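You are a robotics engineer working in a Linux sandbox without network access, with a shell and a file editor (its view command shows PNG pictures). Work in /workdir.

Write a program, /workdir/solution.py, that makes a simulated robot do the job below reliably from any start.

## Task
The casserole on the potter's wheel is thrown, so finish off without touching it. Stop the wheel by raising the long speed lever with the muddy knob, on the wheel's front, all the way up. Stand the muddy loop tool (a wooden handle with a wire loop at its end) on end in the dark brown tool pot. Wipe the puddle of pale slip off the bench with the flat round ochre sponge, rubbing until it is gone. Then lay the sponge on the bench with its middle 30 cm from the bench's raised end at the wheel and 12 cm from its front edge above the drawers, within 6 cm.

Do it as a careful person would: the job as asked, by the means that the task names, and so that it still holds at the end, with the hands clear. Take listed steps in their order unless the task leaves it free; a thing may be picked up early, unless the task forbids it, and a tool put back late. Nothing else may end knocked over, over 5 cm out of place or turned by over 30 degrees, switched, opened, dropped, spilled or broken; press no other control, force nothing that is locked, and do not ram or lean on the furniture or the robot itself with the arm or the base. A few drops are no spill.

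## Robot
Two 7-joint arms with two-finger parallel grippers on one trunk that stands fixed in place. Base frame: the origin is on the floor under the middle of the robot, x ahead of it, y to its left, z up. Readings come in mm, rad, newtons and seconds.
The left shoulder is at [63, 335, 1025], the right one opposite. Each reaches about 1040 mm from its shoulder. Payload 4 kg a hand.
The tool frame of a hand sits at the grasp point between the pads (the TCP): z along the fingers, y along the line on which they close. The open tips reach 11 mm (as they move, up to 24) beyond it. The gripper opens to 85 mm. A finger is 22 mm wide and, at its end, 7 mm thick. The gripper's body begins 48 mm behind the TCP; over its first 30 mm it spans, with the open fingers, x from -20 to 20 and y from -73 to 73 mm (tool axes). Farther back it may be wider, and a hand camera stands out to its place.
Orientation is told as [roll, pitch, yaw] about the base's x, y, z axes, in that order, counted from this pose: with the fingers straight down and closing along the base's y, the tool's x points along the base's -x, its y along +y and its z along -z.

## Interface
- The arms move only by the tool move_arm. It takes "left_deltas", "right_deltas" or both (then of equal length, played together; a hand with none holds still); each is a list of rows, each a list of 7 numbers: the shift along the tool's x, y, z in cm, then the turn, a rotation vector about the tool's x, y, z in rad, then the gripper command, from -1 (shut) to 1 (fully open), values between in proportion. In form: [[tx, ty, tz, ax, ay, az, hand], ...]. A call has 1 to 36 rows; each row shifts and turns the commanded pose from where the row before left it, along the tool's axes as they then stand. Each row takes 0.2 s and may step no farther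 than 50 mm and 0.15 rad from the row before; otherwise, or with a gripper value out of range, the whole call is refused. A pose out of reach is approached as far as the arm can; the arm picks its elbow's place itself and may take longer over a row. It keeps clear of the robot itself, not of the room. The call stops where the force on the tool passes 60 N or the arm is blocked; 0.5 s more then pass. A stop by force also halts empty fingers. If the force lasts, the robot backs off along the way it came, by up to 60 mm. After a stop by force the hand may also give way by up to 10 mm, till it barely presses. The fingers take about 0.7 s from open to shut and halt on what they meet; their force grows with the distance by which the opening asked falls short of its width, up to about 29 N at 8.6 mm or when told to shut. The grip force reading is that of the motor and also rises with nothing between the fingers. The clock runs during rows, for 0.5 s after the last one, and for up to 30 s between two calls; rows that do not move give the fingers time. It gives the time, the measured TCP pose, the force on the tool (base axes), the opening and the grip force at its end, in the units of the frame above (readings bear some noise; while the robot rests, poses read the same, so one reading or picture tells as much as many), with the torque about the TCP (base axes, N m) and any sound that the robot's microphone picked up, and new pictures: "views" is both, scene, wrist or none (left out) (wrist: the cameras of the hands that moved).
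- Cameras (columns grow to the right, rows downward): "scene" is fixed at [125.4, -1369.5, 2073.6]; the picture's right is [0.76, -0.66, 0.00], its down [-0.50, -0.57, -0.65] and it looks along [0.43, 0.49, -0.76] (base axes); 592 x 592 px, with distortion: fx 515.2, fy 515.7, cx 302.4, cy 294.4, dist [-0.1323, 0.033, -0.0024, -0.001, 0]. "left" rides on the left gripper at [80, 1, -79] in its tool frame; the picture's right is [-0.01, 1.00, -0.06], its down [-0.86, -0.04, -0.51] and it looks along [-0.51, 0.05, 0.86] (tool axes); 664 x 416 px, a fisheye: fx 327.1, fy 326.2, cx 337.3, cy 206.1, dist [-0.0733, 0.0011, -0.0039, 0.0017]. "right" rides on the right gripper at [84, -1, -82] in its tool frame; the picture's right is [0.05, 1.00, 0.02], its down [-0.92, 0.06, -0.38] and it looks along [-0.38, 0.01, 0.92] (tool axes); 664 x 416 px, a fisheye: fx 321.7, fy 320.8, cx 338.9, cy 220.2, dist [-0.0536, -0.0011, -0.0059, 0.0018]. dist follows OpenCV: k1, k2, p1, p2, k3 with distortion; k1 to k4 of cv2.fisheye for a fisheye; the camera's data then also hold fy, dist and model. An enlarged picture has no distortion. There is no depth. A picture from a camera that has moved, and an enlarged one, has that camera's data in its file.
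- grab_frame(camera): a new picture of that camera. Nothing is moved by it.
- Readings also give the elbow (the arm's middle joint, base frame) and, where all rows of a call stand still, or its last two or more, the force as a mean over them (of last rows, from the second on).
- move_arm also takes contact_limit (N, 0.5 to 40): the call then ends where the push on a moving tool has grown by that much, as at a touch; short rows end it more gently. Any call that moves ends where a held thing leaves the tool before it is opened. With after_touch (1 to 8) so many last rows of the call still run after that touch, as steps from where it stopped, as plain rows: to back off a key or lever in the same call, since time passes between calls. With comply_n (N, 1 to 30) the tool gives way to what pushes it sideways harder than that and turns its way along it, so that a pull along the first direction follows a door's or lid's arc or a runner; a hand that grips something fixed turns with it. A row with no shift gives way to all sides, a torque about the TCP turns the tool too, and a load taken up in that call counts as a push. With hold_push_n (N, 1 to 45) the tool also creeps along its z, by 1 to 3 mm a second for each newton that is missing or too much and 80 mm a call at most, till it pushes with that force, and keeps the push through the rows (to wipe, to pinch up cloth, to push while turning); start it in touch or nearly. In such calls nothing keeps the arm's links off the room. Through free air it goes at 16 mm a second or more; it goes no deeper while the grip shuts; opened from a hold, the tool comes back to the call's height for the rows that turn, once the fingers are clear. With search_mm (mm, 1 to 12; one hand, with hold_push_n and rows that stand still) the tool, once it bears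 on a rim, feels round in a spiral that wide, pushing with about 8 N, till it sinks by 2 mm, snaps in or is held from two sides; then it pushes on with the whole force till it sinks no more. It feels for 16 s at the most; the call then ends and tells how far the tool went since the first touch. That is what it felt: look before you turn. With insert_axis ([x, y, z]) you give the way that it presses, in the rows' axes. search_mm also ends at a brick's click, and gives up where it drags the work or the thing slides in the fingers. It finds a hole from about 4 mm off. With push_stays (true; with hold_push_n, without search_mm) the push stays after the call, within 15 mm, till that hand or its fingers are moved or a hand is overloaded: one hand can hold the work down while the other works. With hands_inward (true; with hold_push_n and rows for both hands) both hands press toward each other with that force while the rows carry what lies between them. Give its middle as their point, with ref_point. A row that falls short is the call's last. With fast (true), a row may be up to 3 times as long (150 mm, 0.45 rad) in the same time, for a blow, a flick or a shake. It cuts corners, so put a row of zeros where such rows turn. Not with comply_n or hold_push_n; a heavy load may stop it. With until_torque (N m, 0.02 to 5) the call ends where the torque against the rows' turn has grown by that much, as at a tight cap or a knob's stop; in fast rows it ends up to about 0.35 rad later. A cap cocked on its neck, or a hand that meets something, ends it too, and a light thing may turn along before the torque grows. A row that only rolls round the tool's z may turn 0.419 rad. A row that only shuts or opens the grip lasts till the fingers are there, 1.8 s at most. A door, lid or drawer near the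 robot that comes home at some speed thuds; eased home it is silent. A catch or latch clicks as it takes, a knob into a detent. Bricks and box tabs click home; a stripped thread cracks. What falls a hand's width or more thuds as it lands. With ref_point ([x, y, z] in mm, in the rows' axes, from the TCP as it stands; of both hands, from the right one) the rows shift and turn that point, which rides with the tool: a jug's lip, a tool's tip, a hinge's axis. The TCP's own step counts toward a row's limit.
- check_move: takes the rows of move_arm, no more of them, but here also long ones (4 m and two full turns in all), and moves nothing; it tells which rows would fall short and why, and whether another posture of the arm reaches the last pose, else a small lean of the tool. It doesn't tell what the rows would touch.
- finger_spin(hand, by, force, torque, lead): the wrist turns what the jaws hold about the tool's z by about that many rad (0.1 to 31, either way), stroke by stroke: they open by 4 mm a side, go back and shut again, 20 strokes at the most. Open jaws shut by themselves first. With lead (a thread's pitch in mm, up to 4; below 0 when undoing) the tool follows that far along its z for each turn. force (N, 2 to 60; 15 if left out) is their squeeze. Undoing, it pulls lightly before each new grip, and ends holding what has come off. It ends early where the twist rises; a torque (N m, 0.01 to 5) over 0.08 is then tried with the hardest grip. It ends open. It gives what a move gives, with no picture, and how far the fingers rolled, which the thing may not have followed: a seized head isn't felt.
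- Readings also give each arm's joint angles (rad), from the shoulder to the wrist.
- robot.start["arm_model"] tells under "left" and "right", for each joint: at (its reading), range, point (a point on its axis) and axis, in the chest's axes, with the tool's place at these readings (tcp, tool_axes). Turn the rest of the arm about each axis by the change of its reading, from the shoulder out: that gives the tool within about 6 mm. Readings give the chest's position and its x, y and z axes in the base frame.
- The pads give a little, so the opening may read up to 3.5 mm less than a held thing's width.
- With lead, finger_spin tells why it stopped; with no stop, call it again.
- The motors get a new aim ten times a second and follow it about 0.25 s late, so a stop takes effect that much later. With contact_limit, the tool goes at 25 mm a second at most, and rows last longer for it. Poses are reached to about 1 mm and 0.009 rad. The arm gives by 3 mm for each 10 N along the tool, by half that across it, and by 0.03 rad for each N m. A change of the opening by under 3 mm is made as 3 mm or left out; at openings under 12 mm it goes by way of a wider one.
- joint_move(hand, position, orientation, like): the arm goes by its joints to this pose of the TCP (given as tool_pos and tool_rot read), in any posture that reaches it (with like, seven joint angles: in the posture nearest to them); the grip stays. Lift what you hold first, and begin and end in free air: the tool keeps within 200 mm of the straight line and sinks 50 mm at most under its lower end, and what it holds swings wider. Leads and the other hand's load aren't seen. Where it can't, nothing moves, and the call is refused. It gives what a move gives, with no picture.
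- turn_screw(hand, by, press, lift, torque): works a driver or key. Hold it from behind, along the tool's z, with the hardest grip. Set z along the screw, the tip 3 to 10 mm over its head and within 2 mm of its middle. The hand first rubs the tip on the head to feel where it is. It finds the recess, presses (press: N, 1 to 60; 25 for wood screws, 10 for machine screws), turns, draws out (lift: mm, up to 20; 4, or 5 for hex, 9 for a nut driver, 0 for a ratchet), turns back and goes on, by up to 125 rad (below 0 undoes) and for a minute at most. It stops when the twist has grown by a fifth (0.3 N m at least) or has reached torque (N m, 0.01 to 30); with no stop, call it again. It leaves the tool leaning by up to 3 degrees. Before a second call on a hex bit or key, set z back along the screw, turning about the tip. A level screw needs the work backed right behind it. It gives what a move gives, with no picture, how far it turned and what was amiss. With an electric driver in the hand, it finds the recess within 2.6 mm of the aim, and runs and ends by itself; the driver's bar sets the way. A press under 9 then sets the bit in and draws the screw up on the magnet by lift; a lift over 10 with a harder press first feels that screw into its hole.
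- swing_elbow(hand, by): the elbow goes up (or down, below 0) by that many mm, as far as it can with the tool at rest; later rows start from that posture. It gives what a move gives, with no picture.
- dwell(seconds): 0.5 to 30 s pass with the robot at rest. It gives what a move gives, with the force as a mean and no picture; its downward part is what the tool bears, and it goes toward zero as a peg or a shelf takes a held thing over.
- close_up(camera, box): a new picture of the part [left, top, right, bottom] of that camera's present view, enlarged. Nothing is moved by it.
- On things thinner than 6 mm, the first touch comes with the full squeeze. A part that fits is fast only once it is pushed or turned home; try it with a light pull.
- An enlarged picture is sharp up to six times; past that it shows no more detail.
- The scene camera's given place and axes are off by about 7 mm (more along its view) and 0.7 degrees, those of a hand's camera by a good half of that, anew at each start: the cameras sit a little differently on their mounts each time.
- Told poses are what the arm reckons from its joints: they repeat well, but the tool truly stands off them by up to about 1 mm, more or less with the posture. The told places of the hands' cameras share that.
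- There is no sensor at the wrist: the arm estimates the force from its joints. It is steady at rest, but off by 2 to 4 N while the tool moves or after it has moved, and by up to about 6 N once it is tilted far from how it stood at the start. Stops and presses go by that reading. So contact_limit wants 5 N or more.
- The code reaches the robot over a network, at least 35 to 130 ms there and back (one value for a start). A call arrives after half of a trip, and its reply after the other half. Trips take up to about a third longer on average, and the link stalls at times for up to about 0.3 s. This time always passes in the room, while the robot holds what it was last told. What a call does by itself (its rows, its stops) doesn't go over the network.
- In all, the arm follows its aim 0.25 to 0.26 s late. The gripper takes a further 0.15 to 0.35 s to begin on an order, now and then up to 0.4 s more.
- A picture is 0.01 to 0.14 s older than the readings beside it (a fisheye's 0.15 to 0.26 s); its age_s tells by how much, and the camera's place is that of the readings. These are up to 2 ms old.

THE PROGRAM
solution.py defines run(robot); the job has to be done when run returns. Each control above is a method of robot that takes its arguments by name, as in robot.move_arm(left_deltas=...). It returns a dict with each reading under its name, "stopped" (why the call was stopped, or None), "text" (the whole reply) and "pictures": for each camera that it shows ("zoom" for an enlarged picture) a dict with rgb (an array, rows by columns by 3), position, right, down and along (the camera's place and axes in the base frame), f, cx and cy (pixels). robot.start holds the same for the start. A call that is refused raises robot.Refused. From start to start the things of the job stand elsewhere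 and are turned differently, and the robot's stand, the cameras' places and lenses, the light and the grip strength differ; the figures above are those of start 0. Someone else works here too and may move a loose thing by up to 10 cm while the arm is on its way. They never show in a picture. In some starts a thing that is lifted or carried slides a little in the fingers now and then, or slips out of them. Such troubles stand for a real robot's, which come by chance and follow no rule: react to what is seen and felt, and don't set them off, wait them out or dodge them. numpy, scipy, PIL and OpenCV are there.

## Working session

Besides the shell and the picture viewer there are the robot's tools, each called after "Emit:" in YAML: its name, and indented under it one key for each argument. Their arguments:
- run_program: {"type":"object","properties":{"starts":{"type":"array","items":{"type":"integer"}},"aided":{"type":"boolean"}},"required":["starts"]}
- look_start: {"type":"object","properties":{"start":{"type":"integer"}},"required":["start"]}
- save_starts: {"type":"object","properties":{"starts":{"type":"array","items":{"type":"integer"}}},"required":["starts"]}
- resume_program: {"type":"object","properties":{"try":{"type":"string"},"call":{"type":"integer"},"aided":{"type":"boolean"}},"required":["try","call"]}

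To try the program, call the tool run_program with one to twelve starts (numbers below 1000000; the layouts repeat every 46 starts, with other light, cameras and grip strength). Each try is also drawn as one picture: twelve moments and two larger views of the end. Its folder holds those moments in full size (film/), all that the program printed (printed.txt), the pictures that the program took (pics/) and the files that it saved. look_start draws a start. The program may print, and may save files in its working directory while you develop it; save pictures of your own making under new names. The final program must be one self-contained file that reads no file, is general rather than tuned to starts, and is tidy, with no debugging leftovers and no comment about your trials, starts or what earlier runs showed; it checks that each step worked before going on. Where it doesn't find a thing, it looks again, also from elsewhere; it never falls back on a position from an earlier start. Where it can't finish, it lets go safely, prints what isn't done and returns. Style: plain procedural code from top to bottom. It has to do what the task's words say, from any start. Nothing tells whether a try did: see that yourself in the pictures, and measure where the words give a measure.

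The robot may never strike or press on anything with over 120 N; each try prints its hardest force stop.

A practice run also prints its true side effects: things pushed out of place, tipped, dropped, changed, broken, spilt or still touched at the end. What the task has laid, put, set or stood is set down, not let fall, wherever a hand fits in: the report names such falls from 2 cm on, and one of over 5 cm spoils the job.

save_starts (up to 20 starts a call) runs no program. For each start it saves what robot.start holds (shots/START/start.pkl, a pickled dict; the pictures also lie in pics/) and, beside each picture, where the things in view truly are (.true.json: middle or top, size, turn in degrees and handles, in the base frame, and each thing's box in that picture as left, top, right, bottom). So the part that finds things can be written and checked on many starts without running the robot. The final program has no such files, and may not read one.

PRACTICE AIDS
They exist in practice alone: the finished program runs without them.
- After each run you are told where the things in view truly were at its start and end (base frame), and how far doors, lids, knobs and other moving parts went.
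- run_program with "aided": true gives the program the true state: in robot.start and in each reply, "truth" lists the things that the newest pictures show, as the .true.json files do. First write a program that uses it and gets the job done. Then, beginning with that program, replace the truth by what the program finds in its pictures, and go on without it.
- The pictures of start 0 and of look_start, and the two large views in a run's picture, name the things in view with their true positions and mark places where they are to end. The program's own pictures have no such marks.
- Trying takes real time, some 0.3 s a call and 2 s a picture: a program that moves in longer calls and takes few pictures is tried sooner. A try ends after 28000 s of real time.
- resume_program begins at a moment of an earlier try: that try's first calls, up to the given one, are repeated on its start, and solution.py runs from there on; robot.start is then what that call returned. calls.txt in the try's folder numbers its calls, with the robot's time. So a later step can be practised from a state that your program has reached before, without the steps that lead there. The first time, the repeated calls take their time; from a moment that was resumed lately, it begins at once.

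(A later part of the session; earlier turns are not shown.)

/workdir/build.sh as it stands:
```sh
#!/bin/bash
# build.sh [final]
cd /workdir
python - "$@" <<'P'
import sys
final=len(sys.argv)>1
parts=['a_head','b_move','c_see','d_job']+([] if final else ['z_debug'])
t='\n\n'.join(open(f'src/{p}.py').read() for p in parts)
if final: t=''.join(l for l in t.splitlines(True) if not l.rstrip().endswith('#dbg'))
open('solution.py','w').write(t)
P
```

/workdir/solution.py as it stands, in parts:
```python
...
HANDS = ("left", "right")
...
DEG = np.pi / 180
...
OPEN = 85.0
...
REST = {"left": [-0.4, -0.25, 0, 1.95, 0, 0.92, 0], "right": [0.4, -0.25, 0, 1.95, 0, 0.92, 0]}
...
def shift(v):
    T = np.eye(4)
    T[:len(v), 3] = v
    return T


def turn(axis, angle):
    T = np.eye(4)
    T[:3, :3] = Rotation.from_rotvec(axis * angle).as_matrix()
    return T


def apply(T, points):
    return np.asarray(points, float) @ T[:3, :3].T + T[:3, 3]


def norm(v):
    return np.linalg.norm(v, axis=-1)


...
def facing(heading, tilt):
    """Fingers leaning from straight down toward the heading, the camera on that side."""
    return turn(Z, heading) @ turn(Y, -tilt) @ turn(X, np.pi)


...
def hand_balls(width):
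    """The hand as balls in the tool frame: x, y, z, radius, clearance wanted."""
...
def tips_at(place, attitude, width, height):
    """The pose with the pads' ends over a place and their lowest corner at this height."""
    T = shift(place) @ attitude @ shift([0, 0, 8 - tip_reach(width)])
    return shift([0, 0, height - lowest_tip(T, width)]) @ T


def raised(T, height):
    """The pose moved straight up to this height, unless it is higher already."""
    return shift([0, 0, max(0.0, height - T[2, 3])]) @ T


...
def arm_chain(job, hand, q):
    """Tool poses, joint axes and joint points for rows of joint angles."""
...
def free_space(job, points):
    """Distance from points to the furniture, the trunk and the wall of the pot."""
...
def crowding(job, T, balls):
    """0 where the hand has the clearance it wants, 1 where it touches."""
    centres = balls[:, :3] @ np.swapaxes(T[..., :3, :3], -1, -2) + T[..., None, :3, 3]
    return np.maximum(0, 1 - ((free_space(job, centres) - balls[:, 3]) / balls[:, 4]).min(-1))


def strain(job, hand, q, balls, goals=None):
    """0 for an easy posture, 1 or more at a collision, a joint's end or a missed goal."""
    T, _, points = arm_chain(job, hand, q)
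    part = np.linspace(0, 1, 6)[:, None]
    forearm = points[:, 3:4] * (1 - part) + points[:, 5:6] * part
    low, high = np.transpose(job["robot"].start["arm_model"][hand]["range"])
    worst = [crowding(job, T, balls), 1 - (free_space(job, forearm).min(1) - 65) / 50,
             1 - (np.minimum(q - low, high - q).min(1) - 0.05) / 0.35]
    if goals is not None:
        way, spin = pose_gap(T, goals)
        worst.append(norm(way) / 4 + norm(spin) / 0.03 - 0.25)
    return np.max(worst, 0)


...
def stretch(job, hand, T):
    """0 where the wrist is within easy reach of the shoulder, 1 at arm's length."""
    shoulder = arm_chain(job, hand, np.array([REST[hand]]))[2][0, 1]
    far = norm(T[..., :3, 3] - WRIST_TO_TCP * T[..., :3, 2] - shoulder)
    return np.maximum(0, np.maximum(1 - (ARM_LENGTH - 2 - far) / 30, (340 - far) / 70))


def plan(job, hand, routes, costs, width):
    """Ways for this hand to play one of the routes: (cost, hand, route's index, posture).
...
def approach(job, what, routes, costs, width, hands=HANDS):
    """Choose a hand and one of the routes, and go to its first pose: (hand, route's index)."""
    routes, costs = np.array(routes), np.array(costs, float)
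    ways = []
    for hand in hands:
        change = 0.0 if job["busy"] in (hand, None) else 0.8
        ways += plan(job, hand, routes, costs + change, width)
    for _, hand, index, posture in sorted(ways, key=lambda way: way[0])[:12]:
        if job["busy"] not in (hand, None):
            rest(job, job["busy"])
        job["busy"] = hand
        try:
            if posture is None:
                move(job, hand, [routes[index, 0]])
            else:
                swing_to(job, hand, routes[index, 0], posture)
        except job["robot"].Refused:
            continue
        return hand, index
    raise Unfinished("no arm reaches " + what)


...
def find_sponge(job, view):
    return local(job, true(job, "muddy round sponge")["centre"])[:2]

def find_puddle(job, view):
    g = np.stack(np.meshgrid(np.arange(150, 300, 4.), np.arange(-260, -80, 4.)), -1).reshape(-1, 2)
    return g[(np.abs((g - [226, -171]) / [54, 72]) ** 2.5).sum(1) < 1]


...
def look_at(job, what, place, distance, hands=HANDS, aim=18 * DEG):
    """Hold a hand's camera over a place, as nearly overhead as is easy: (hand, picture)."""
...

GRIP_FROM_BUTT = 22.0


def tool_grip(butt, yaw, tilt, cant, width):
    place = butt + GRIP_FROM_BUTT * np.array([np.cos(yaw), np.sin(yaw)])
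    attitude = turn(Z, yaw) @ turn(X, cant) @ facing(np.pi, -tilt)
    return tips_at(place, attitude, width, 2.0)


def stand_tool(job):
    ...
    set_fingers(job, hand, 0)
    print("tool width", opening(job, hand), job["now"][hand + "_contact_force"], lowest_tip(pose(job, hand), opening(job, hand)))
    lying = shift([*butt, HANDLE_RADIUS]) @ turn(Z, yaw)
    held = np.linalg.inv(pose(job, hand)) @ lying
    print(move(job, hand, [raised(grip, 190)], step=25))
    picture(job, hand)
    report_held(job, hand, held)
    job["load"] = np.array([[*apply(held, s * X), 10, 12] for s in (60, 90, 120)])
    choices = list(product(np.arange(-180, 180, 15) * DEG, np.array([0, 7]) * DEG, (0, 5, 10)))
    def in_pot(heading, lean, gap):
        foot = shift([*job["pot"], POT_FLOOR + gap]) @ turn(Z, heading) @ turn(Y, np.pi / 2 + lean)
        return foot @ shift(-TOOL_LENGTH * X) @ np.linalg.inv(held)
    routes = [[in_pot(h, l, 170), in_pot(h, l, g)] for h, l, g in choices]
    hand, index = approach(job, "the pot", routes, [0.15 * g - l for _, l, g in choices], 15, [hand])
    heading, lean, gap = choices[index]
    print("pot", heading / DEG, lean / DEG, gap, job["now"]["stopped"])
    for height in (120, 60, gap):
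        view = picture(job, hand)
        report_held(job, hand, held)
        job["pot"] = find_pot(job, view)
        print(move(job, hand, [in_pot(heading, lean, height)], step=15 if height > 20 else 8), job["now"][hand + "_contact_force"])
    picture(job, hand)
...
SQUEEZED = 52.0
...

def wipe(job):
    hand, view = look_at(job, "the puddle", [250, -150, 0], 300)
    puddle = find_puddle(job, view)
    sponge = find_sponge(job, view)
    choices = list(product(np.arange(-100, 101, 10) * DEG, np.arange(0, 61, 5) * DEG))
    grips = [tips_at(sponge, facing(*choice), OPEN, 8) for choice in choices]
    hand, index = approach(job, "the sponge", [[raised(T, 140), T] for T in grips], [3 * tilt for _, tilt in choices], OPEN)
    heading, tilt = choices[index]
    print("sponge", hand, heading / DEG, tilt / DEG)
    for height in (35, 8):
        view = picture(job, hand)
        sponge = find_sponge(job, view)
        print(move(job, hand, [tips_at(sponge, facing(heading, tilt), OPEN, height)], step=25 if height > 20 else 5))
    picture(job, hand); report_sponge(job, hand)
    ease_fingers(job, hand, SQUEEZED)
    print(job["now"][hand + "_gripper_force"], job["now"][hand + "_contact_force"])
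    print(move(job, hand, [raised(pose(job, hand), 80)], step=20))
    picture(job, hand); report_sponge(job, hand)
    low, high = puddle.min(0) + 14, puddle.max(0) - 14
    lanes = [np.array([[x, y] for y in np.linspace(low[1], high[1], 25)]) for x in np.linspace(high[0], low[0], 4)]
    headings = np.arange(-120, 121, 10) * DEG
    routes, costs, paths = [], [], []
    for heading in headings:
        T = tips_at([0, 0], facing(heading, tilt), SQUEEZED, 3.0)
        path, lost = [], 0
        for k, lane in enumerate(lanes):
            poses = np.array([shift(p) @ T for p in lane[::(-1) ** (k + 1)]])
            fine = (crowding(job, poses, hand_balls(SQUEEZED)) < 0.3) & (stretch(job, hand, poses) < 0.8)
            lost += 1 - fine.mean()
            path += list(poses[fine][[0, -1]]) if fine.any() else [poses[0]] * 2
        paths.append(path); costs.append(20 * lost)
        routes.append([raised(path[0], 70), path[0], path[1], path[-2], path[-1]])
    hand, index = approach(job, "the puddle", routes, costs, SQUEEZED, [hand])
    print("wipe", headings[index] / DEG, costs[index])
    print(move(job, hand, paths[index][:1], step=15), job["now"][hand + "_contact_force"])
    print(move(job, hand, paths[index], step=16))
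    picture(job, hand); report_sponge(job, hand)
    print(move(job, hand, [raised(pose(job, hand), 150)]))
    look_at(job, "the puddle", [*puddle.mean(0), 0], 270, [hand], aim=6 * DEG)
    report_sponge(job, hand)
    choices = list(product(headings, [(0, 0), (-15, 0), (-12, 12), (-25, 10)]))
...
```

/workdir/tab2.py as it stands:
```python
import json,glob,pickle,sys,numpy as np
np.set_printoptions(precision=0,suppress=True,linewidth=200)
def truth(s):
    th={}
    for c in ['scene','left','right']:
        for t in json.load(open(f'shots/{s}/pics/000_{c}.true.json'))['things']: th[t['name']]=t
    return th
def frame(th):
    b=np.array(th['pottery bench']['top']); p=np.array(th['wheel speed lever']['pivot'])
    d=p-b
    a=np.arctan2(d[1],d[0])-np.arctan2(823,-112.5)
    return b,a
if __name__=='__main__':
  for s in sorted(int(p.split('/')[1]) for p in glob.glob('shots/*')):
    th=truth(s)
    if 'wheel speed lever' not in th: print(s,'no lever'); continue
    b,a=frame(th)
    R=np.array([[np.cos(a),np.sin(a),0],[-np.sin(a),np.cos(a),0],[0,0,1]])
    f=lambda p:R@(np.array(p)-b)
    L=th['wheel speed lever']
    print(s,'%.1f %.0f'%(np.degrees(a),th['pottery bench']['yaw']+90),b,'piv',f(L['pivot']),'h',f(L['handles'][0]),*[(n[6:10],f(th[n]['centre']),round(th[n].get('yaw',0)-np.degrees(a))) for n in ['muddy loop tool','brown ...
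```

```bash
cd /workdir; cat > ed.py <<'E'
def sub(f,a,b,n=1):
    p='/workdir/src/'+f+'.py';t=open(p).read()
    assert t.count(a)>=1 and (n==0 or t.count(a)==n),(t.count(a),a)
    open(p,'w').write(t.replace(a,b))
def between(f,a,b,new):
    p='/workdir/src/'+f+'.py';t=open(p).read()
    i=t.index(a);j=t.index(b,i+1) if b else len(t)
    open(p,'w').write(t[:i]+new+t[j:])
E
python - <<'E'
from ed import *
between('a_head','REST = ','\n\n# Sizes','REST = np.array([-1.23, 0.0, 0.0, 1.8, -0.68, 1.57, 1.97])')
sub('b_move','np.array([REST[hand]])','REST[None]',2)
sub('b_move','REST[hand]','REST')
sub('b_move','''    worst = [crowding(job, T, balls), 1 - (free_space(job, forearm).min(1) - 65) / 50,
             1 - (np.minimum(q - low, high - q).min(1) - 0.05) / 0.35]''','''    wrist = points[:, 5:6] * (1 - part) + T[:, None, :3, 3] * part
    other = arm_chain(job, HANDS[1 - HANDS.index(hand)], REST[None])[0][0]
    apart = norm(np.concatenate([forearm, wrist], 1) - apply(other, -70 * Z)).min(1)
    worst = [crowding(job, T, balls), 1 - (free_space(job, forearm).min(1) - 65) / 50,
             1 - (np.minimum(q - low, high - q).min(1) - 0.05) / 0.3, 1 - (apart - 190) / 60]''')
sub('b_move','(340 - far) / 70','(320 - far) / 55')
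sub('b_move','''    """Choose a hand and one of the routes, and go to its first pose: (hand, route's index)."""
    routes, costs = np.array(routes), np.array(costs, float)
    ways = []
    for hand in hands:
        change = 0.0 if job["busy"] in (hand, None) else 0.8
        ways += plan(job, hand, routes, costs + change, width)''','''    """Choose a hand and one of the routes, and go to its first pose: (hand, route's index).

    The costs are one list for all hands or a list for each hand.
    """
    routes, ways = np.array(routes), []
    for hand, own in zip(hands, np.broadcast_to(costs, (len(hands), len(routes)))):
        change = 0.0 if job["busy"] in (hand, None) else 0.4
        across = apply(job["bench"], routes[0, -1, :3, 3])[1] * (1 if hand == "right" else -1)
        ways += plan(job, hand, routes, own + change + max(0, across) / 400, width)''')
sub('d_job','''GRIP_FROM_BUTT = 22.0


''','')
sub('d_job','GRIP_FROM_BUTT * np','(17 + 14 * tilt) * np')
sub('d_job','np.array([0, 7]) * DEG, (0, 5, 10)','np.array([0, 7, 14]) * DEG, (0, 5, 10)')
sub('d_job','''turn(Z, heading) @ turn(Y, np.pi / 2 + lean)''','''turn(Z, heading) @ shift(-45 * lean * X) @ turn(Y, np.pi / 2 + lean)''')
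sub('d_job','[0.15 * g - l for','[0.15 * g + abs(l - 7 * DEG) for')
between('d_job','def wipe(job)','    for height in (35','''def strokes(job, puddle, attitude):
    """Strokes to and fro over the puddle that keep the hand clear: (poses, share left out)."""
    T = tips_at([0, 0], attitude, SQUEEZED, 3.0)
    near, far = puddle[:, 0].min(), puddle[:, 0].max()
    inset = min(10.0, (far - near) / 2)
    poses, missed = [], np.ones(len(puddle), bool)
    for x in np.linspace(far - inset, near + inset, int(np.ceil((far - near - 2 * inset) / 24)) + 1):
        across = puddle[np.abs(puddle[:, 0] - x) < 20, 1]
        if len(across) == 0:
            continue
        middle, half = (across.max() + across.min()) / 2, max(15.0, np.ptp(across) / 2 - 8)
        places = np.array([[x, y] for y in np.linspace(middle + half, middle - half, 25)])
        lane = np.array([shift(place) @ T for place in places])
        fine = crowding(job, lane, hand_balls(SQUEEZED)) < 0.4
        if fine.any():
            poses += list(lane[fine][[0, -1] if len(poses) % 4 == 0 else [-1, 0]])
            off = puddle[:, None] - places[fine]
            sideways = off @ T[:2, 1]
            missed &= (norm(off) ** 2 + 1.2 * sideways ** 2).min(1) > 30 ** 2
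    return np.array(poses or [shift(puddle.mean(0)) @ T] * 2), missed.mean()


def wipe(job):
    hand, view = look_at(job, "the puddle", [250, -150, 0], 300)
    puddle = find_puddle(job, view)
    sponge = find_sponge(job, view)
    headings, tilts = np.arange(-120, 121, 10) * DEG, np.arange(0, 61, 6) * DEG
    toil = {}
    for tilt in tilts:
        wipes = [strokes(job, puddle[::5], facing(heading, tilt)) for heading in headings[::2]]
        for hand in HANDS:
            toil[hand, tilt] = min(100 * missed + 3 * stretch(job, hand, poses).max() ** 2 for poses, missed in wipes)
    choices = list(product(headings, tilts))
    grips = [tips_at(sponge, facing(*choice), OPEN, 8) for choice in choices]
    costs = [[3 * tilt + toil[hand, tilt] for _, tilt in choices] for hand in HANDS]
    hand, index = approach(job, "the sponge", [[raised(T, 140), T] for T in grips], costs, OPEN)
    heading, tilt = choices[index]
    print("sponge", hand, heading / DEG, tilt / DEG)
''')
between('d_job','    low, high = puddle.min','    hand, index = approach(job, "the puddle", routes','''    paths, costs = zip(*[strokes(job, puddle, facing(heading, tilt)) for heading in headings])
    costs = 100 * np.array(costs)
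    routes = [[raised(path[0], 70), path[0], path[1], path[-2], path[-1]] for path in paths]
''')
E
python - <<'E'
import sys; sys.path.insert(0,'/workdir')
import numpy as np
from solution import *
# sign of the lean: where is the hand, where the top?
held=np.linalg.inv(tool_grip(np.zeros(2),0,0,0,36))@shift([0,0,7.5])
for lean in(0,.2):
    T=turn(Y,np.pi/2+lean)@shift(-130*X)@np.linalg.inv(held);print(T[:3,2].round(2),T[:3,3].round())
E
```

```text
[-1.  0. -0.] [ 17.  -0. 108.]
[-0.98  0.    0.2 ] [ 38.  -0. 102.]
```

```bash
cd /workdir; python - <<'E'
from ed import *
sub('d_job','shift(-45 * lean * X) @ turn(Y, np.pi / 2 + lean)','shift(45 * lean * X) @ turn(Y, np.pi / 2 - lean)')
E
./build.sh; cat > mockall.sh <<'E'
OMP_NUM_THREADS=1 python mock.py $(seq 0 16) > my/o1 2>&1 & OMP_NUM_THREADS=1 python mock.py $(seq 17 33) > my/o2 2>&1; wait; cat my/o1 my/o2 | sed -E 's/([0-9]\.[0-9])[0-9]+/\1/g; s/\.0//g; s/ None//; s/left/L/g; s/right/R/g'
E
bash mockall.sh
```

```text
0 cpu 10 sim 103 l1.8 r1.6 l2.2 l2.2 | lever L 25 10 | tool R [24.  0.] | pot -119.9 7 0 | sponge R 29.9 18 | wipe 40 0
1 cpu 8 sim 112 l1.9 r1 l1.3 l1.3 r1.4 l2.2 | lever L 35 -50 | tool L [24.  0.] | pot 119.9 7 0 | sponge R 59.9 0 | wipe 40 0
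2 cpu 7 sim 101 l1.5 r1.5 l2.9 | lever L 45 -20 | tool R [0. 0.] | pot 105 14 5 | sponge R 20 24 | wipe 10 0
3 cpu 7 sim 107 l1.4 r1.6 l2 l2.1 r1.6 | lever L 45 10 | tool R [24.  6.] | pot 90 7 0 | sponge R -70 0 | wipe -90 0
4 cpu 7 sim 98 l1 r1 l2 r1.9 | lever L 45 -20 | tool R [16.  0.] | pot 105 7 0 | sponge R 29.9 12 | wipe 20 0
5 cpu 6 sim 117 l1.2 r1.2 l3.8 l3.8 r2.2 | lever L 35 20 | tool R [ -8. -12.] | pot 135 7 10 | sponge R -10 29.9 | wipe -10 0
6 cpu 7 sim 93 l0.9 r1.3 l1.4 l1.3 | lever L 25 -50 | tool R [ 24. -12.] | pot -105 7 0 | sponge R 0 0 | wipe -10 0
7 cpu 7 sim 101 l1.3 r1 l2.5 l2.5 | lever L 25 20 | tool R [24.  0.] | pot -90 7 0 | sponge R 29.9 12 | wipe 29.9 0
8 cpu 7 sim 104 l1.4 r1.5 l2.3 l2.3 | lever L 25 10 | tool R [24.  0.] | pot 105 7 0 | sponge R 20 18 | wipe -20 0
9 cpu 6 sim 120 l1.1 r1.9 l2.7 l2.8 r2.7 | lever L 25 20 | tool R [-8.  0.] | pot -180 14 10 | sponge L -20 24 | wipe -29.9 0
10 cpu 5 sim 101 l1 r1 l2.4 l2.4 | lever L 25 10 | tool R [16.  0.] | pot -180 7 0 | sponge R 20 48 | wipe 20 0
11 cpu 6 sim 111 l1.2 r1.9 l2.4 l0.5 l3 | lever L 25 20 | tool R [24.  0.] | pot 119.9 7 0 | sponge R 20 42 | wipe 10 0
12 cpu 7 sim 94 l1.2 r1.2 l1.8 | lever L 35 -20 | tool L [24.  0.] | pot 119.9 7 0 | sponge L -10 18 | wipe -20 0
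13 cpu 7 sim 110 l1.8 r3.2 l2.2 l2.2 | lever L 25 0 | tool R [24.  0.] | pot 165 7 0 | sponge R -10 24 | wipe 0 0
14 cpu 7 sim 106 l1.4 r1.2 l2.7 l2.7 | lever L 25 10 | tool R [24.  0.] | pot 75 7 0 | sponge R -10 12 | wipe -20 0
15 cpu 8 sim 92 l1.5 r0.8 l1.2 l1 | lever L 45 -50 | tool R [24.  0.] | pot -119.9 7 0 | sponge R -10 0 | wipe -10 0
16 cpu 7 sim 110 l2.1 r4.5 r2.6 | lever R 45 10 | tool R [24.  0.] | pot -105 7 0 | sponge R 119.9 0 | wipe 119.9 0
17 cpu 9 sim 109 l2.1 r4.4 r1.3 | lever R 45 10 | tool R [ 0. -6.] | pot 119.9 14 5 | sponge R -100 0 | wipe -110 0
18 cpu 6 sim 102 l1 r1 l2.3 l2.3 | lever L 25 0 | tool R [24.  0.] | pot -180 7 0 | sponge R 20 54 | wipe 10 0
19 cpu 7 sim 117 l1.2 r1.2 l2.4 l0.5 l2.9 r3.8 | lever L 25 20 | tool R [24.  0.] | pot -165 7 0 | sponge R 20 29.9 | wipe 10 0
20 cpu 8 sim 118 l1.7 r4.5 l2.3 l2.2 r1.9 | lever L 35 10 | tool R [16.  0.] | pot 75 7 0 | sponge R -29.9 0 | wipe -10 0
21 cpu 8 sim 106 l1.4 r1.4 l2.7 l2.5 | lever L 45 10 | tool R [8. 0.] | pot -119.9 14 0 | sponge R -20 0 | wipe -10 0
22 cpu 7 sim 103 l1.2 r1.3 l2.5 l2.6 | lever L 25 10 | tool R [24.  0.] | pot -165 7 0 | sponge R 20 36 | wipe 0 0
23 cpu 7 sim 100 l1.4 r1.2 l2.3 l2.3 | lever L 25 20 | tool R [24.  0.] | pot -105 7 0 | sponge R 20 24 | wipe 10 0
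24 cpu 7 sim 113 l1.4 r3.5 l2.3 l2.2 r1.4 | lever L 35 20 | tool R [0. 0.] | pot -90 14 5 | sponge R 90 0 | wipe 90 0
25 cpu 8 sim 93 l1.5 r1.3 l1.1 l1 | lever L 45 -50 | tool R [24.  0.] | pot -105 7 0 | sponge R -20 0 | wipe -10 0
26 cpu 6 sim 109 l2 r4.6 r2.1 | lever R 35 10 | tool R [0. 0.] | pot -105 14 5 | sponge R 100 0 | wipe 90 0
27 cpu 6 sim 104 l1.1 r1.2 l2.4 l2.4 | lever L 25 10 | tool R [24.  0.] | pot 119.9 7 0 | sponge R 20 42 | wipe 20 0
28 cpu 7 sim 93 l1.3 r1.1 l1.3 l1.3 | lever L 35 -50 | tool R [24.  0.] | pot -119.9 7 0 | sponge R -20 0 | wipe -10 0
29 cpu 7 sim 96 l1.1 r1.3 l1.1 l1 | lever L 35 -50 | tool R [8. 6.] | pot 90 14 0 | sponge R -59.9 0 | wipe -10 0
30 cpu 7 sim 104 l1.9 r1.2 l2.4 l2.4 | lever L 25 10 | tool R [8. 0.] | pot 105 14 0 | sponge R 20 18 | wipe -20 0
31 cpu 7 sim 115 l1.1 r1.4 l3.9 l3.9 | lever L 45 10 | tool R [24.  0.] | pot 150 7 0 | sponge R -10 24 | wipe -20 0
32 cpu 8 sim 99 l1.2 r1.2 l1.6 l1.6 | lever L 35 -40 | tool R [24.  0.] | pot 90 7 0 | sponge R -10 12 | wipe -29.9 0
33 cpu 8 sim 90 l1 r1.2 l1.8 | lever L 35 -20 | tool L [-8.  0.] | pot 150 14 10 | sponge L -20 18 | wipe -29.9 0
```

```bash
cd /workdir; cat >> src/z_debug.py <<'E'


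_run2 = run
def run(robot):
    import contextlib, io
    text = io.StringIO()
    try:
        with contextlib.redirect_stdout(text):
            _run2(robot)
    finally:
        open("out.txt", "w").write(text.getvalue())
        print("\n".join(l for l in text.getvalue().split("\n") if l.startswith(("Not", "Done", "The "))))
E
./build.sh
```

```text
(no output)
```

Emit:
run_program:
  starts: [1,3,5,17,18,24,30,9]
  aided: true

```text
start 1: the program ran to its end; ended at 150 s after 73 calls; force stops 0; side effects: sponge was laid on the spill, not wiped over it; picture: runs/008_start1/film.png
truly, at the start (base frame, mm): wheel speed lever middle [519.0, 156.0, 533.0], turned to 20.0 degrees (shut 0.0, open 30.0); muddy loop tool middle [362.0, -283.0, 713.0], turned 14.0 degrees; brown tool pot middle [436.0, -464.0, 763.0], turned 16.0 degrees; muddy round sponge middle [585.0, -112.0, 717.0]; pottery bench top [595.0, -710.0, 706.0], turned -91.0 degrees; middle-sized clay ball middle [625.0, -340.0, 737.0]; pointed wooden rib middle [644.0, -177.0, 709.0], turned -91.0 degrees; plaster block middle [714.0, -238.0, 723.0], turned -80.0 degrees; wet clay dab middle [553.0, -41.0, 719.0]
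truly, at the end (base frame, mm): wheel speed lever middle [519.0, 151.0, 547.0], turned to 0.0 degrees (shut 0.0, open 30.0); muddy loop tool middle [447.0, -476.0, 775.0], turned 130.0 degrees; brown tool pot middle [436.0, -464.0, 763.0], turned 16.0 degrees; muddy round sponge middle [598.0, -110.0, 717.0]; pottery bench top [595.0, -710.0, 706.0], turned -91.0 degrees; middle-sized clay ball middle [625.0, -340.0, 737.0]; calliper leg middle [530.0, -595.0, 714.0], turned to 0.0 degrees (shut 0.0, open 70.0); pointed wooden rib middle [644.0, -177.0, 709.0], turned -91.0 degrees; top bench drawer middle [456.0, -461.0, 565.0], slid to 0.0 (shut 0.0, open 360.0); wet clay dab middle [553.0, -41.0, 719.0]; lid callipers middle [570.0, -613.0, 709.0], turned -91.0 degrees; dry clay scrap middle [645.0, -119.0, 708.0], turned -59.0 degrees; plaster block middle [714.0, -238.0, 723.0], turned -80.0 degrees; small clay ball middle [742.0, -368.0, 734.0]; small clay lump middle [700.0, -158.0, 720.0]; dry clay scrap middle [698.0, -132.0, 711.0], turned -118.0 degrees
truly, parts that move: wheel speed lever turns from 0 (shut) to 30 (open) degrees: 20 at the start, -0 to 20 on the way, 0 at the end; wheel head turns from 0 (shut) to 360 (open) degrees: 19463.2 at the start, 19463.2 to 23722.4 on the way, 23722.4 at the end; wheel power switch turns from 0 (shut) to 24 (open) degrees: 24 at the start, 24 to 24 on the way, 24 at the end; wheel reverse switch turns from 0 (shut) to 24 (open) degrees: -0 at the start, -0 to -0 on the way, -0 at the end; calliper leg turns from 0 (shut) to 70 (open) degrees: 0 at the start, 0 to 0 on the way, 0 at the end; top bench drawer slides from 0 (shut) to 360 (open) mm: 0 at the start, 0 to 0 on the way, 0 at the end; middle bench drawer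 slides from 0 (shut) to 360 (open) mm: 0 at the start, 0 to 0 on the way, 0 at the end; banding wheel top turns from 0 (shut) to 360 (open) degrees: -0 at the start, -0 to -0 on the way, -0 at the end

start 3: the program ran to its end; ended at 118 s after 71 calls; force stops 0; side effects: sponge is still touched; picture: runs/008_start3/film.png
truly, at the start (base frame, mm): wheel speed lever middle [639.0, 116.0, 537.0], turned to 20.0 degrees (shut 0.0, open 30.0); muddy loop tool middle [425.0, -337.0, 717.0], turned 55.0 degrees; brown tool pot middle [557.0, -479.0, 767.0], turned 59.0 degrees; muddy round sponge middle [682.0, -156.0, 721.0]; pottery bench top [641.0, -754.0, 710.0], turned -96.0 degrees
truly, at the end (base frame, mm): wheel speed lever middle [639.0, 111.0, 551.0], turned to 0.0 degrees (shut 0.0, open 30.0); muddy loop tool middle [557.0, -496.0, 779.0], turned 84.0 degrees; brown tool pot middle [557.0, -479.0, 767.0], turned 59.0 degrees; muddy round sponge middle [452.0, -352.0, 884.0]; pottery bench top [641.0, -754.0, 710.0], turned -96.0 degrees; middle-sized clay ball middle [702.0, -387.0, 741.0]; calliper leg middle [586.0, -634.0, 718.0], turned to 0.0 degrees (shut 0.0, open 70.0); pointed wooden rib middle [735.0, -226.0, 713.0], turned -96.0 degrees; top bench drawer middle [524.0, -493.0, 570.0], slid to 0.0 (shut 0.0, open 360.0); wet clay dab middle [656.0, -83.0, 723.0]; lid callipers middle [625.0, -654.0, 713.0], turned -96.0 degrees; plaster block middle [796.0, -289.0, 727.0], turned -107.0 degrees; small clay ball middle [816.0, -425.0, 738.0]; small clay lump middle [792.0, -212.0, 724.0]; dry clay scrap middle [779.0, -169.0, 712.0], turned -117.0 degrees; dry clay scrap middle [793.0, -187.0, 715.0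], turned -123.0 degrees
truly, parts that move: wheel speed lever turns from 0 (shut) to 30 (open) degrees: 20 at the start, -0 to 20 on the way, 0 at the end; wheel head turns from 0 (shut) to 360 (open) degrees: 20711.6 at the start, 20711.6 to 24882.7 on the way, 24882.7 at the end; wheel power switch turns from 0 (shut) to 24 (open) degrees: 24 at the start, 24 to 24 on the way, 24 at the end; wheel reverse switch turns from 0 (shut) to 24 (open) degrees: -0 at the start, -0 to -0 on the way, -0 at the end; calliper leg turns from 0 (shut) to 70 (open) degrees: 0 at the start, 0 to 0 on the way, 0 at the end; top bench drawer slides from 0 (shut) to 360 (open) mm: 0 at the start, 0 to 0 on the way, 0 at the end; middle bench drawer slides from 0 (shut) to 360 (open) mm: 0 at the start, 0 to 0 on the way, 0 at the end; banding wheel top turns from 0 (shut) to 360 (open) degrees: -0 at the start, -0 to -0 on the way, -0 at the end

start 5: the program ran to its end; ended at 129 s after 71 calls; force stops 0; side effects: none; picture: runs/008_start5/film.png
truly, at the start (base frame, mm): wheel speed lever middle [592.0, 182.0, 542.0], turned to 20.0 degrees (shut 0.0, open 30.0); muddy loop tool middle [781.0, -223.0, 722.0], turned 139.0 degrees; brown tool pot middle [945.0, -259.0, 772.0], turned -42.0 degrees; muddy round sponge middle [818.0, 24.0, 726.0]; pottery bench top [1222.0, -419.0, 715.0], turned -50.0 degrees
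truly, at the end (base frame, mm): wheel speed lever middle [596.0, 177.0, 556.0], turned to 0.0 degrees (shut 0.0, open 30.0); muddy loop tool middle [959.0, -247.0, 785.0], turned -144.0 degrees; brown tool pot middle [945.0, -259.0, 772.0], turned -42.0 degrees; muddy round sponge middle [810.0, -278.0, 726.0]; pottery bench top [1222.0, -419.0, 715.0], turned -50.0 degrees; middle-sized clay ball middle [999.0, -121.0, 746.0]; calliper leg middle [1097.0, -375.0, 723.0], turned to 0.0 degrees (shut 0.0, open 70.0); top bench drawer middle [953.0, -323.0, 575.0], slid to 0.0 (shut 0.0, open 360.0); pointed wooden rib middle [906.0, 14.0, 718.0], turned -50.0 degrees; wet clay dab middle [748.0, 56.0, 728.0]; lid callipers middle [1139.0, -362.0, 718.0], turned -50.0 degrees; dry clay scrap middle [874.0, 60.0, 717.0], turned -108.0 degrees; plaster block middle [999.0, 14.0, 732.0], turned -47.0 degrees; small clay ball middle [1106.0, -65.0, 743.0]; small clay lump middle [935.0, 65.0, 729.0]; dry clay scrap middle [917.0, 83.0, 720.0], turned -77.0 degrees
truly, parts that move: wheel speed lever turns from 0 (shut) to 30 (open) degrees: 20 at the start, -0 to 20 on the way, 0 at the end; wheel head turns from 0 (shut) to 360 (open) degrees: 23706.1 at the start, 23706.1 to 27693.6 on the way, 27693.6 at the end; wheel power switch turns from 0 (shut) to 24 (open) degrees: 24 at the start, 24 to 24 on the way, 24 at the end; wheel reverse switch turns from 0 (shut) to 24 (open) degrees: -0 at the start, -0 to -0 on the way, -0 at the end; calliper leg turns from 0 (shut) to 70 (open) degrees: 0 at the start, 0 to 0 on the way, 0 at the end; top bench drawer slides from 0 (shut) to 360 (open) mm: 0 at the start, 0 to 0 on the way, 0 at the end; banding wheel top turns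 from 0 (shut) to 360 (open) degrees: -0 at the start, -0 to -0 on the way, -0 at the end; middle bench drawer slides from 0 (shut) to 360 (open) mm: 0 at the start, 0 to 0 on the way, 0 at the end

start 17: the program ran to its end; ended at 123 s after 70 calls; force stops 0; side effects: sponge is still touched; picture: runs/008_start17/film.png
truly, at the start (base frame, mm): wheel speed lever middle [811.0, -325.0, 534.0], turned to 20.0 degrees (shut 0.0, open 30.0); muddy loop tool middle [300.0, -576.0, 714.0], turned -73.0 degrees; brown tool pot middle [385.0, -694.0, 764.0], turned 48.0 degrees; muddy round sponge middle [678.0, -567.0, 718.0]; pottery bench top [281.0, -1015.0, 706.0], turned -134.0 degrees; middle-sized clay ball middle [553.0, -762.0, 737.0]; wet clay dab middle [703.0, -493.0, 719.0]
truly, at the end (base frame, mm): wheel speed lever middle [807.0, -329.0, 547.0], turned to 0.0 degrees (shut 0.0, open 30.0); muddy loop tool middle [369.0, -523.0, 714.0], turned -113.0 degrees; brown tool pot middle [385.0, -694.0, 764.0], turned 48.0 degrees; muddy round sponge middle [377.0, -581.0, 882.0]; pottery bench top [281.0, -1015.0, 706.0], turned -134.0 degrees; middle-sized clay ball middle [553.0, -762.0, 737.0]; calliper leg middle [311.0, -886.0, 715.0], turned to 0.0 degrees (shut 0.0, open 70.0); top bench drawer middle [347.0, -737.0, 566.0], slid to 0.0 (shut 0.0, open 360.0); pointed wooden rib middle [678.0, -655.0, 709.0], turned -134.0 degrees; wet clay dab middle [703.0, -493.0, 719.0]; plaster block middle [673.0, -741.0, 723.0], turned -141.0 degrees; lid callipers middle [329.0, -926.0, 709.0], turned -134.0 degrees; small clay ball middle [621.0, -862.0, 734.0]; small clay lump middle [732.0, -678.0, 720.0]; banding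 wheel top middle [486.0, -1003.0, 779.0], turned to -0.0 degrees (shut 0.0, open 360.0)
truly, parts that move: wheel speed lever turns from 0 (shut) to 30 (open) degrees: 20 at the start, 0 to 20 on the way, 0 at the end; wheel head turns from 0 (shut) to 360 (open) degrees: 29280.1 at the start, 29280.1 to 33563.9 on the way, 33563.9 at the end; wheel power switch turns from 0 (shut) to 24 (open) degrees: 24 at the start, 24 to 24 on the way, 24 at the end; wheel reverse switch turns from 0 (shut) to 24 (open) degrees: -0 at the start, -0 to -0 on the way, -0 at the end; calliper leg turns from 0 (shut) to 70 (open) degrees: 0 at the start, 0 to 0 on the way, 0 at the end; top bench drawer slides from 0 (shut) to 360 (open) mm: 0 at the start, 0 to 0 on the way, 0 at the end; middle bench drawer slides from 0 (shut) to 360 (open) mm: 0 at the start, 0 to 0 on the way, 0 at the end; banding wheel top turns from 0 (shut) to 360 (open) degrees: -0 at the start, -0 to -0 on the way, -0 at the end

start 18: the program ran to its end; ended at 123 s after 71 calls; force stops 0; side effects: none; picture: runs/008_start18/film.png
truly, at the start (base frame, mm): wheel speed lever middle [864.0, 231.0, 540.0], turned to 20.0 degrees (shut 0.0, open 30.0); muddy loop tool middle [747.0, -287.0, 721.0], turned -83.0 degrees; brown tool pot middle [880.0, -344.0, 771.0], turned 179.0 degrees; muddy round sponge middle [960.0, -28.0, 725.0]; pottery bench top [1039.0, -621.0, 713.0], turned -85.0 degrees
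truly, at the end (base frame, mm): wheel speed lever middle [865.0, 226.0, 554.0], turned to -0.0 degrees (shut 0.0, open 30.0); muddy loop tool middle [783.0, -195.0, 721.0], turned -66.0 degrees; brown tool pot middle [880.0, -344.0, 771.0], turned 179.0 degrees; muddy round sponge middle [753.0, -259.0, 725.0]; pottery bench top [1039.0, -621.0, 713.0], turned -85.0 degrees; middle-sized clay ball middle [1026.0, -250.0, 744.0]; calliper leg middle [961.0, -514.0, 722.0], turned to 0.0 degrees (shut 0.0, open 70.0); top bench drawer middle [872.0, -389.0, 573.0], slid to 0.0 (shut 0.0, open 360.0); pointed wooden rib middle [1026.0, -86.0, 716.0], turned -85.0 degrees; plaster block middle [1087.0, -147.0, 730.0], turned -98.0 degrees; wet clay dab middle [921.0, 39.0, 726.0]; lid callipers middle [1003.0, -527.0, 716.0], turned -85.0 degrees; small clay ball middle [1145.0, -264.0, 741.0]; small clay lump middle [1080.0, -60.0, 727.0]; dry clay scrap middle [1049.0, -18.0, 715.0], turned -107.0 degrees; dry clay scrap middle [1075.0, -35.0, 719.0], turned -111.0 degrees
truly, parts that move: wheel speed lever turns from 0 (shut) to 30 (open) degrees: 20 at the start, -0 to 20 on the way, -0 at the end; wheel head turns from 0 (shut) to 360 (open) degrees: 19775.2 at the start, 19775.2 to 24114.1 on the way, 24114.1 at the end; wheel power switch turns from 0 (shut) to 24 (open) degrees: 24 at the start, 24 to 24 on the way, 24 at the end; wheel reverse switch turns from 0 (shut) to 24 (open) degrees: -0 at the start, -0 to -0 on the way, -0 at the end; calliper leg turns from 0 (shut) to 70 (open) degrees: 0 at the start, 0 to 0 on the way, 0 at the end; top bench drawer slides from 0 (shut) to 360 (open) mm: 0 at the start, 0 to 0 on the way, 0 at the end; banding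 wheel top turns from 0 (shut) to 360 (open) degrees: -0 at the start, -0 to -0 on the way, -0 at the end

start 24: the program ran to its end; ended at 127 s after 71 calls; force stops 0; side effects: none; picture: runs/008_start24/film.png
truly, at the start (base frame, mm): wheel speed lever middle [664.0, 133.0, 536.0], turned to 20.0 degrees (shut 0.0, open 30.0); muddy loop tool middle [432.0, -352.0, 716.0], turned 16.0 degrees; brown tool pot middle [602.0, -410.0, 766.0], turned 145.0 degrees; muddy round sponge middle [705.0, -140.0, 720.0]; pottery bench top [661.0, -737.0, 709.0], turned -96.0 degrees; middle-sized clay ball middle [724.0, -371.0, 740.0]; wet clay dab middle [680.0, -66.0, 721.0]
truly, at the end (base frame, mm): wheel speed lever middle [664.0, 128.0, 550.0], turned to 0.0 degrees (shut 0.0, open 30.0); muddy loop tool middle [602.0, -399.0, 776.0], turned -91.0 degrees; brown tool pot middle [602.0, -410.0, 766.0], turned 145.0 degrees; muddy round sponge middle [474.0, -331.0, 720.0]; pottery bench top [661.0, -737.0, 709.0], turned -96.0 degrees; middle-sized clay ball middle [724.0, -371.0, 740.0]; calliper leg middle [607.0, -616.0, 717.0], turned to 0.0 degrees (shut 0.0, open 70.0); pointed wooden rib middle [758.0, -210.0, 712.0], turned -96.0 degrees; wet clay dab middle [680.0, -66.0, 721.0]; plaster block middle [810.0, -270.0, 726.0], turned -96.0 degrees; lid callipers middle [646.0, -637.0, 712.0], turned -96.0 degrees; small clay ball middle [839.0, -409.0, 737.0]; small clay lump middle [816.0, -196.0, 722.0]; dry clay scrap middle [816.0, -171.0, 714.0], turned -123.0 degrees; banding wheel top middle [817.0, -603.0, 781.0], turned to -0.0 degrees (shut 0.0, open 360.0)
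truly, parts that move: wheel speed lever turns from 0 (shut) to 30 (open) degrees: 20 at the start, -0 to 20 on the way, 0 at the end; wheel head turns from 0 (shut) to 360 (open) degrees: 24249.3 at the start, 24249.3 to 28272.5 on the way, 28272.5 at the end; wheel power switch turns from 0 (shut) to 24 (open) degrees: 24 at the start, 24 to 24 on the way, 24 at the end; wheel reverse switch turns from 0 (shut) to 24 (open) degrees: -0 at the start, -0 to -0 on the way, -0 at the end; calliper leg turns from 0 (shut) to 70 (open) degrees: 0 at the start, 0 to 0 on the way, 0 at the end; top bench drawer slides from 0 (shut) to 360 (open) mm: 0 at the start, 0 to 0 on the way, 0 at the end; middle bench drawer slides from 0 (shut) to 360 (open) mm: 0 at the start, 0 to 0 on the way, 0 at the end; banding wheel top turns from 0 (shut) to 360 (open) degrees: -0 at the start, -0 to -0 on the way, -0 at the end

start 30: the program ran to its end; ended at 115 s after 71 calls; force stops 0; side effects: none; picture: runs/008_start30/film.png
truly, at the start (base frame, mm): wheel speed lever middle [749.0, 131.0, 535.0], turned to 20.0 degrees (shut 0.0, open 30.0); muddy loop tool middle [581.0, -341.0, 715.0], turned 121.0 degrees; brown tool pot middle [728.0, -372.0, 765.0], turned 78.0 degrees; muddy round sponge middle [805.0, -139.0, 719.0]; pottery bench top [796.0, -737.0, 707.0], turned -93.0 degrees
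truly, at the end (base frame, mm): wheel speed lever middle [749.0, 126.0, 548.0], turned to 0.0 degrees (shut 0.0, open 30.0); muddy loop tool middle [734.0, -386.0, 776.0], turned 110.0 degrees; brown tool pot middle [728.0, -373.0, 765.0], turned 79.0 degrees; muddy round sponge middle [561.0, -340.0, 721.0]; pottery bench top [796.0, -737.0, 707.0], turned -93.0 degrees; middle-sized clay ball middle [838.0, -369.0, 738.0]; calliper leg middle [734.0, -620.0, 716.0], turned to 0.0 degrees (shut 0.0, open 70.0); top bench drawer middle [665.0, -483.0, 567.0], slid to 0.0 (shut 0.0, open 360.0); pointed wooden rib middle [862.0, -206.0, 710.0], turned -93.0 degrees; wet clay dab middle [776.0, -67.0, 720.0]; plaster block middle [918.0, -263.0, 724.0], turned -93.0 degrees; lid callipers middle [774.0, -639.0, 710.0], turned -93.0 degrees; small clay ball middle [954.0, -400.0, 735.0]; small clay lump middle [919.0, -189.0, 721.0]; dry clay scrap middle [897.0, -143.0, 709.0], turned -107.0 degrees; dry clay scrap middle [918.0, -163.0, 713.0], turned -120.0 degrees
truly, parts that move: wheel speed lever turns from 0 (shut) to 30 (open) degrees: 20 at the start, -0 to 20 on the way, 0 at the end; wheel head turns from 0 (shut) to 360 (open) degrees: 21796.7 at the start, 21796.7 to 25773.1 on the way, 25773.1 at the end; wheel power switch turns from 0 (shut) to 24 (open) degrees: 24 at the start, 24 to 24 on the way, 24 at the end; wheel reverse switch turns from 0 (shut) to 24 (open) degrees: -0 at the start, -0 to -0 on the way, -0 at the end; calliper leg turns from 0 (shut) to 70 (open) degrees: 0 at the start, 0 to 0 on the way, 0 at the end; top bench drawer slides from 0 (shut) to 360 (open) mm: 0 at the start, 0 to 0 on the way, 0 at the end; banding wheel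 top turns from 0 (shut) to 360 (open) degrees: -0 at the start, -0 to -0 on the way, -0 at the end; middle bench drawer slides from 0 (shut) to 360 (open) mm: 0 at the start, 0 to 0 on the way, 0 at the end

start 9: the program ran to its end; ended at 139 s after 72 calls; force stops 0; side effects: sponge was laid on the spill, not wiped over it; picture: runs/008_start9/film.png
truly, at the start (base frame, mm): wheel speed lever middle [761.0, 434.0, 543.0], turned to 20.0 degrees (shut 0.0, open 30.0); muddy loop tool middle [693.0, -117.0, 724.0], turned -142.0 degrees; brown tool pot middle [830.0, -145.0, 774.0], turned 6.0 degrees; muddy round sponge middle [863.0, 177.0, 728.0]; pottery bench top [956.0, -414.0, 716.0], turned -83.0 degrees
truly, at the end (base frame, mm): wheel speed lever middle [762.0, 428.0, 557.0], turned to 0.0 degrees (shut 0.0, open 30.0); muddy loop tool middle [845.0, -135.0, 786.0], turned -147.0 degrees; brown tool pot middle [830.0, -145.0, 774.0], turned 6.0 degrees; muddy round sponge middle [887.0, 172.0, 728.0]; pottery bench top [956.0, -414.0, 716.0], turned -83.0 degrees; middle-sized clay ball middle [934.0, -43.0, 747.0]; calliper leg middle [875.0, -309.0, 725.0], turned to 0.0 degrees (shut 0.0, open 70.0); top bench drawer middle [784.0, -186.0, 576.0], slid to 0.0 (shut 0.0, open 360.0); pointed wooden rib middle [930.0, 121.0, 719.0], turned -83.0 degrees; wet clay dab middle [822.0, 243.0, 729.0]; plaster block middle [995.0, 75.0, 733.0], turned -83.0 degrees; lid callipers middle [918.0, -321.0, 719.0], turned -83.0 degrees; small clay ball middle [1054.0, -55.0, 744.0]; small clay lump middle [983.0, 148.0, 730.0]; dry clay scrap middle [955.0, 192.0, 718.0], turned -98.0 degrees; dry clay scrap middle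 [978.0, 172.0, 722.0], turned -110.0 degrees
truly, parts that move: wheel speed lever turns from 0 (shut) to 30 (open) degrees: 20 at the start, -0 to 20 on the way, 0 at the end; wheel power switch turns from 0 (shut) to 24 (open) degrees: 24 at the start, 24 to 24 on the way, 24 at the end; wheel head turns from 0 (shut) to 360 (open) degrees: 22665.3 at the start, 22665.3 to 26949 on the way, 26949 at the end; wheel reverse switch turns from 0 (shut) to 24 (open) degrees: -0 at the start, -0 to -0 on the way, -0 at the end; top bench drawer slides from 0 (shut) to 360 (open) mm: 0 at the start, 0 to 0 on the way, 0 at the end; calliper leg turns from 0 (shut) to 70 (open) degrees: 0 at the start, 0 to 0 on the way, 0 at the end; banding wheel top turns from 0 (shut) to 360 (open) degrees: -0 at the start, -0 to -0 on the way, -0 at the end
```

```bash
cd /workdir; ls runs
```

```text
002_start1
004_start1
005_start7
006_start3
007_start7
008_start1
008_start17
008_start18
008_start24
008_start3
008_start30
008_start5
008_start9
```

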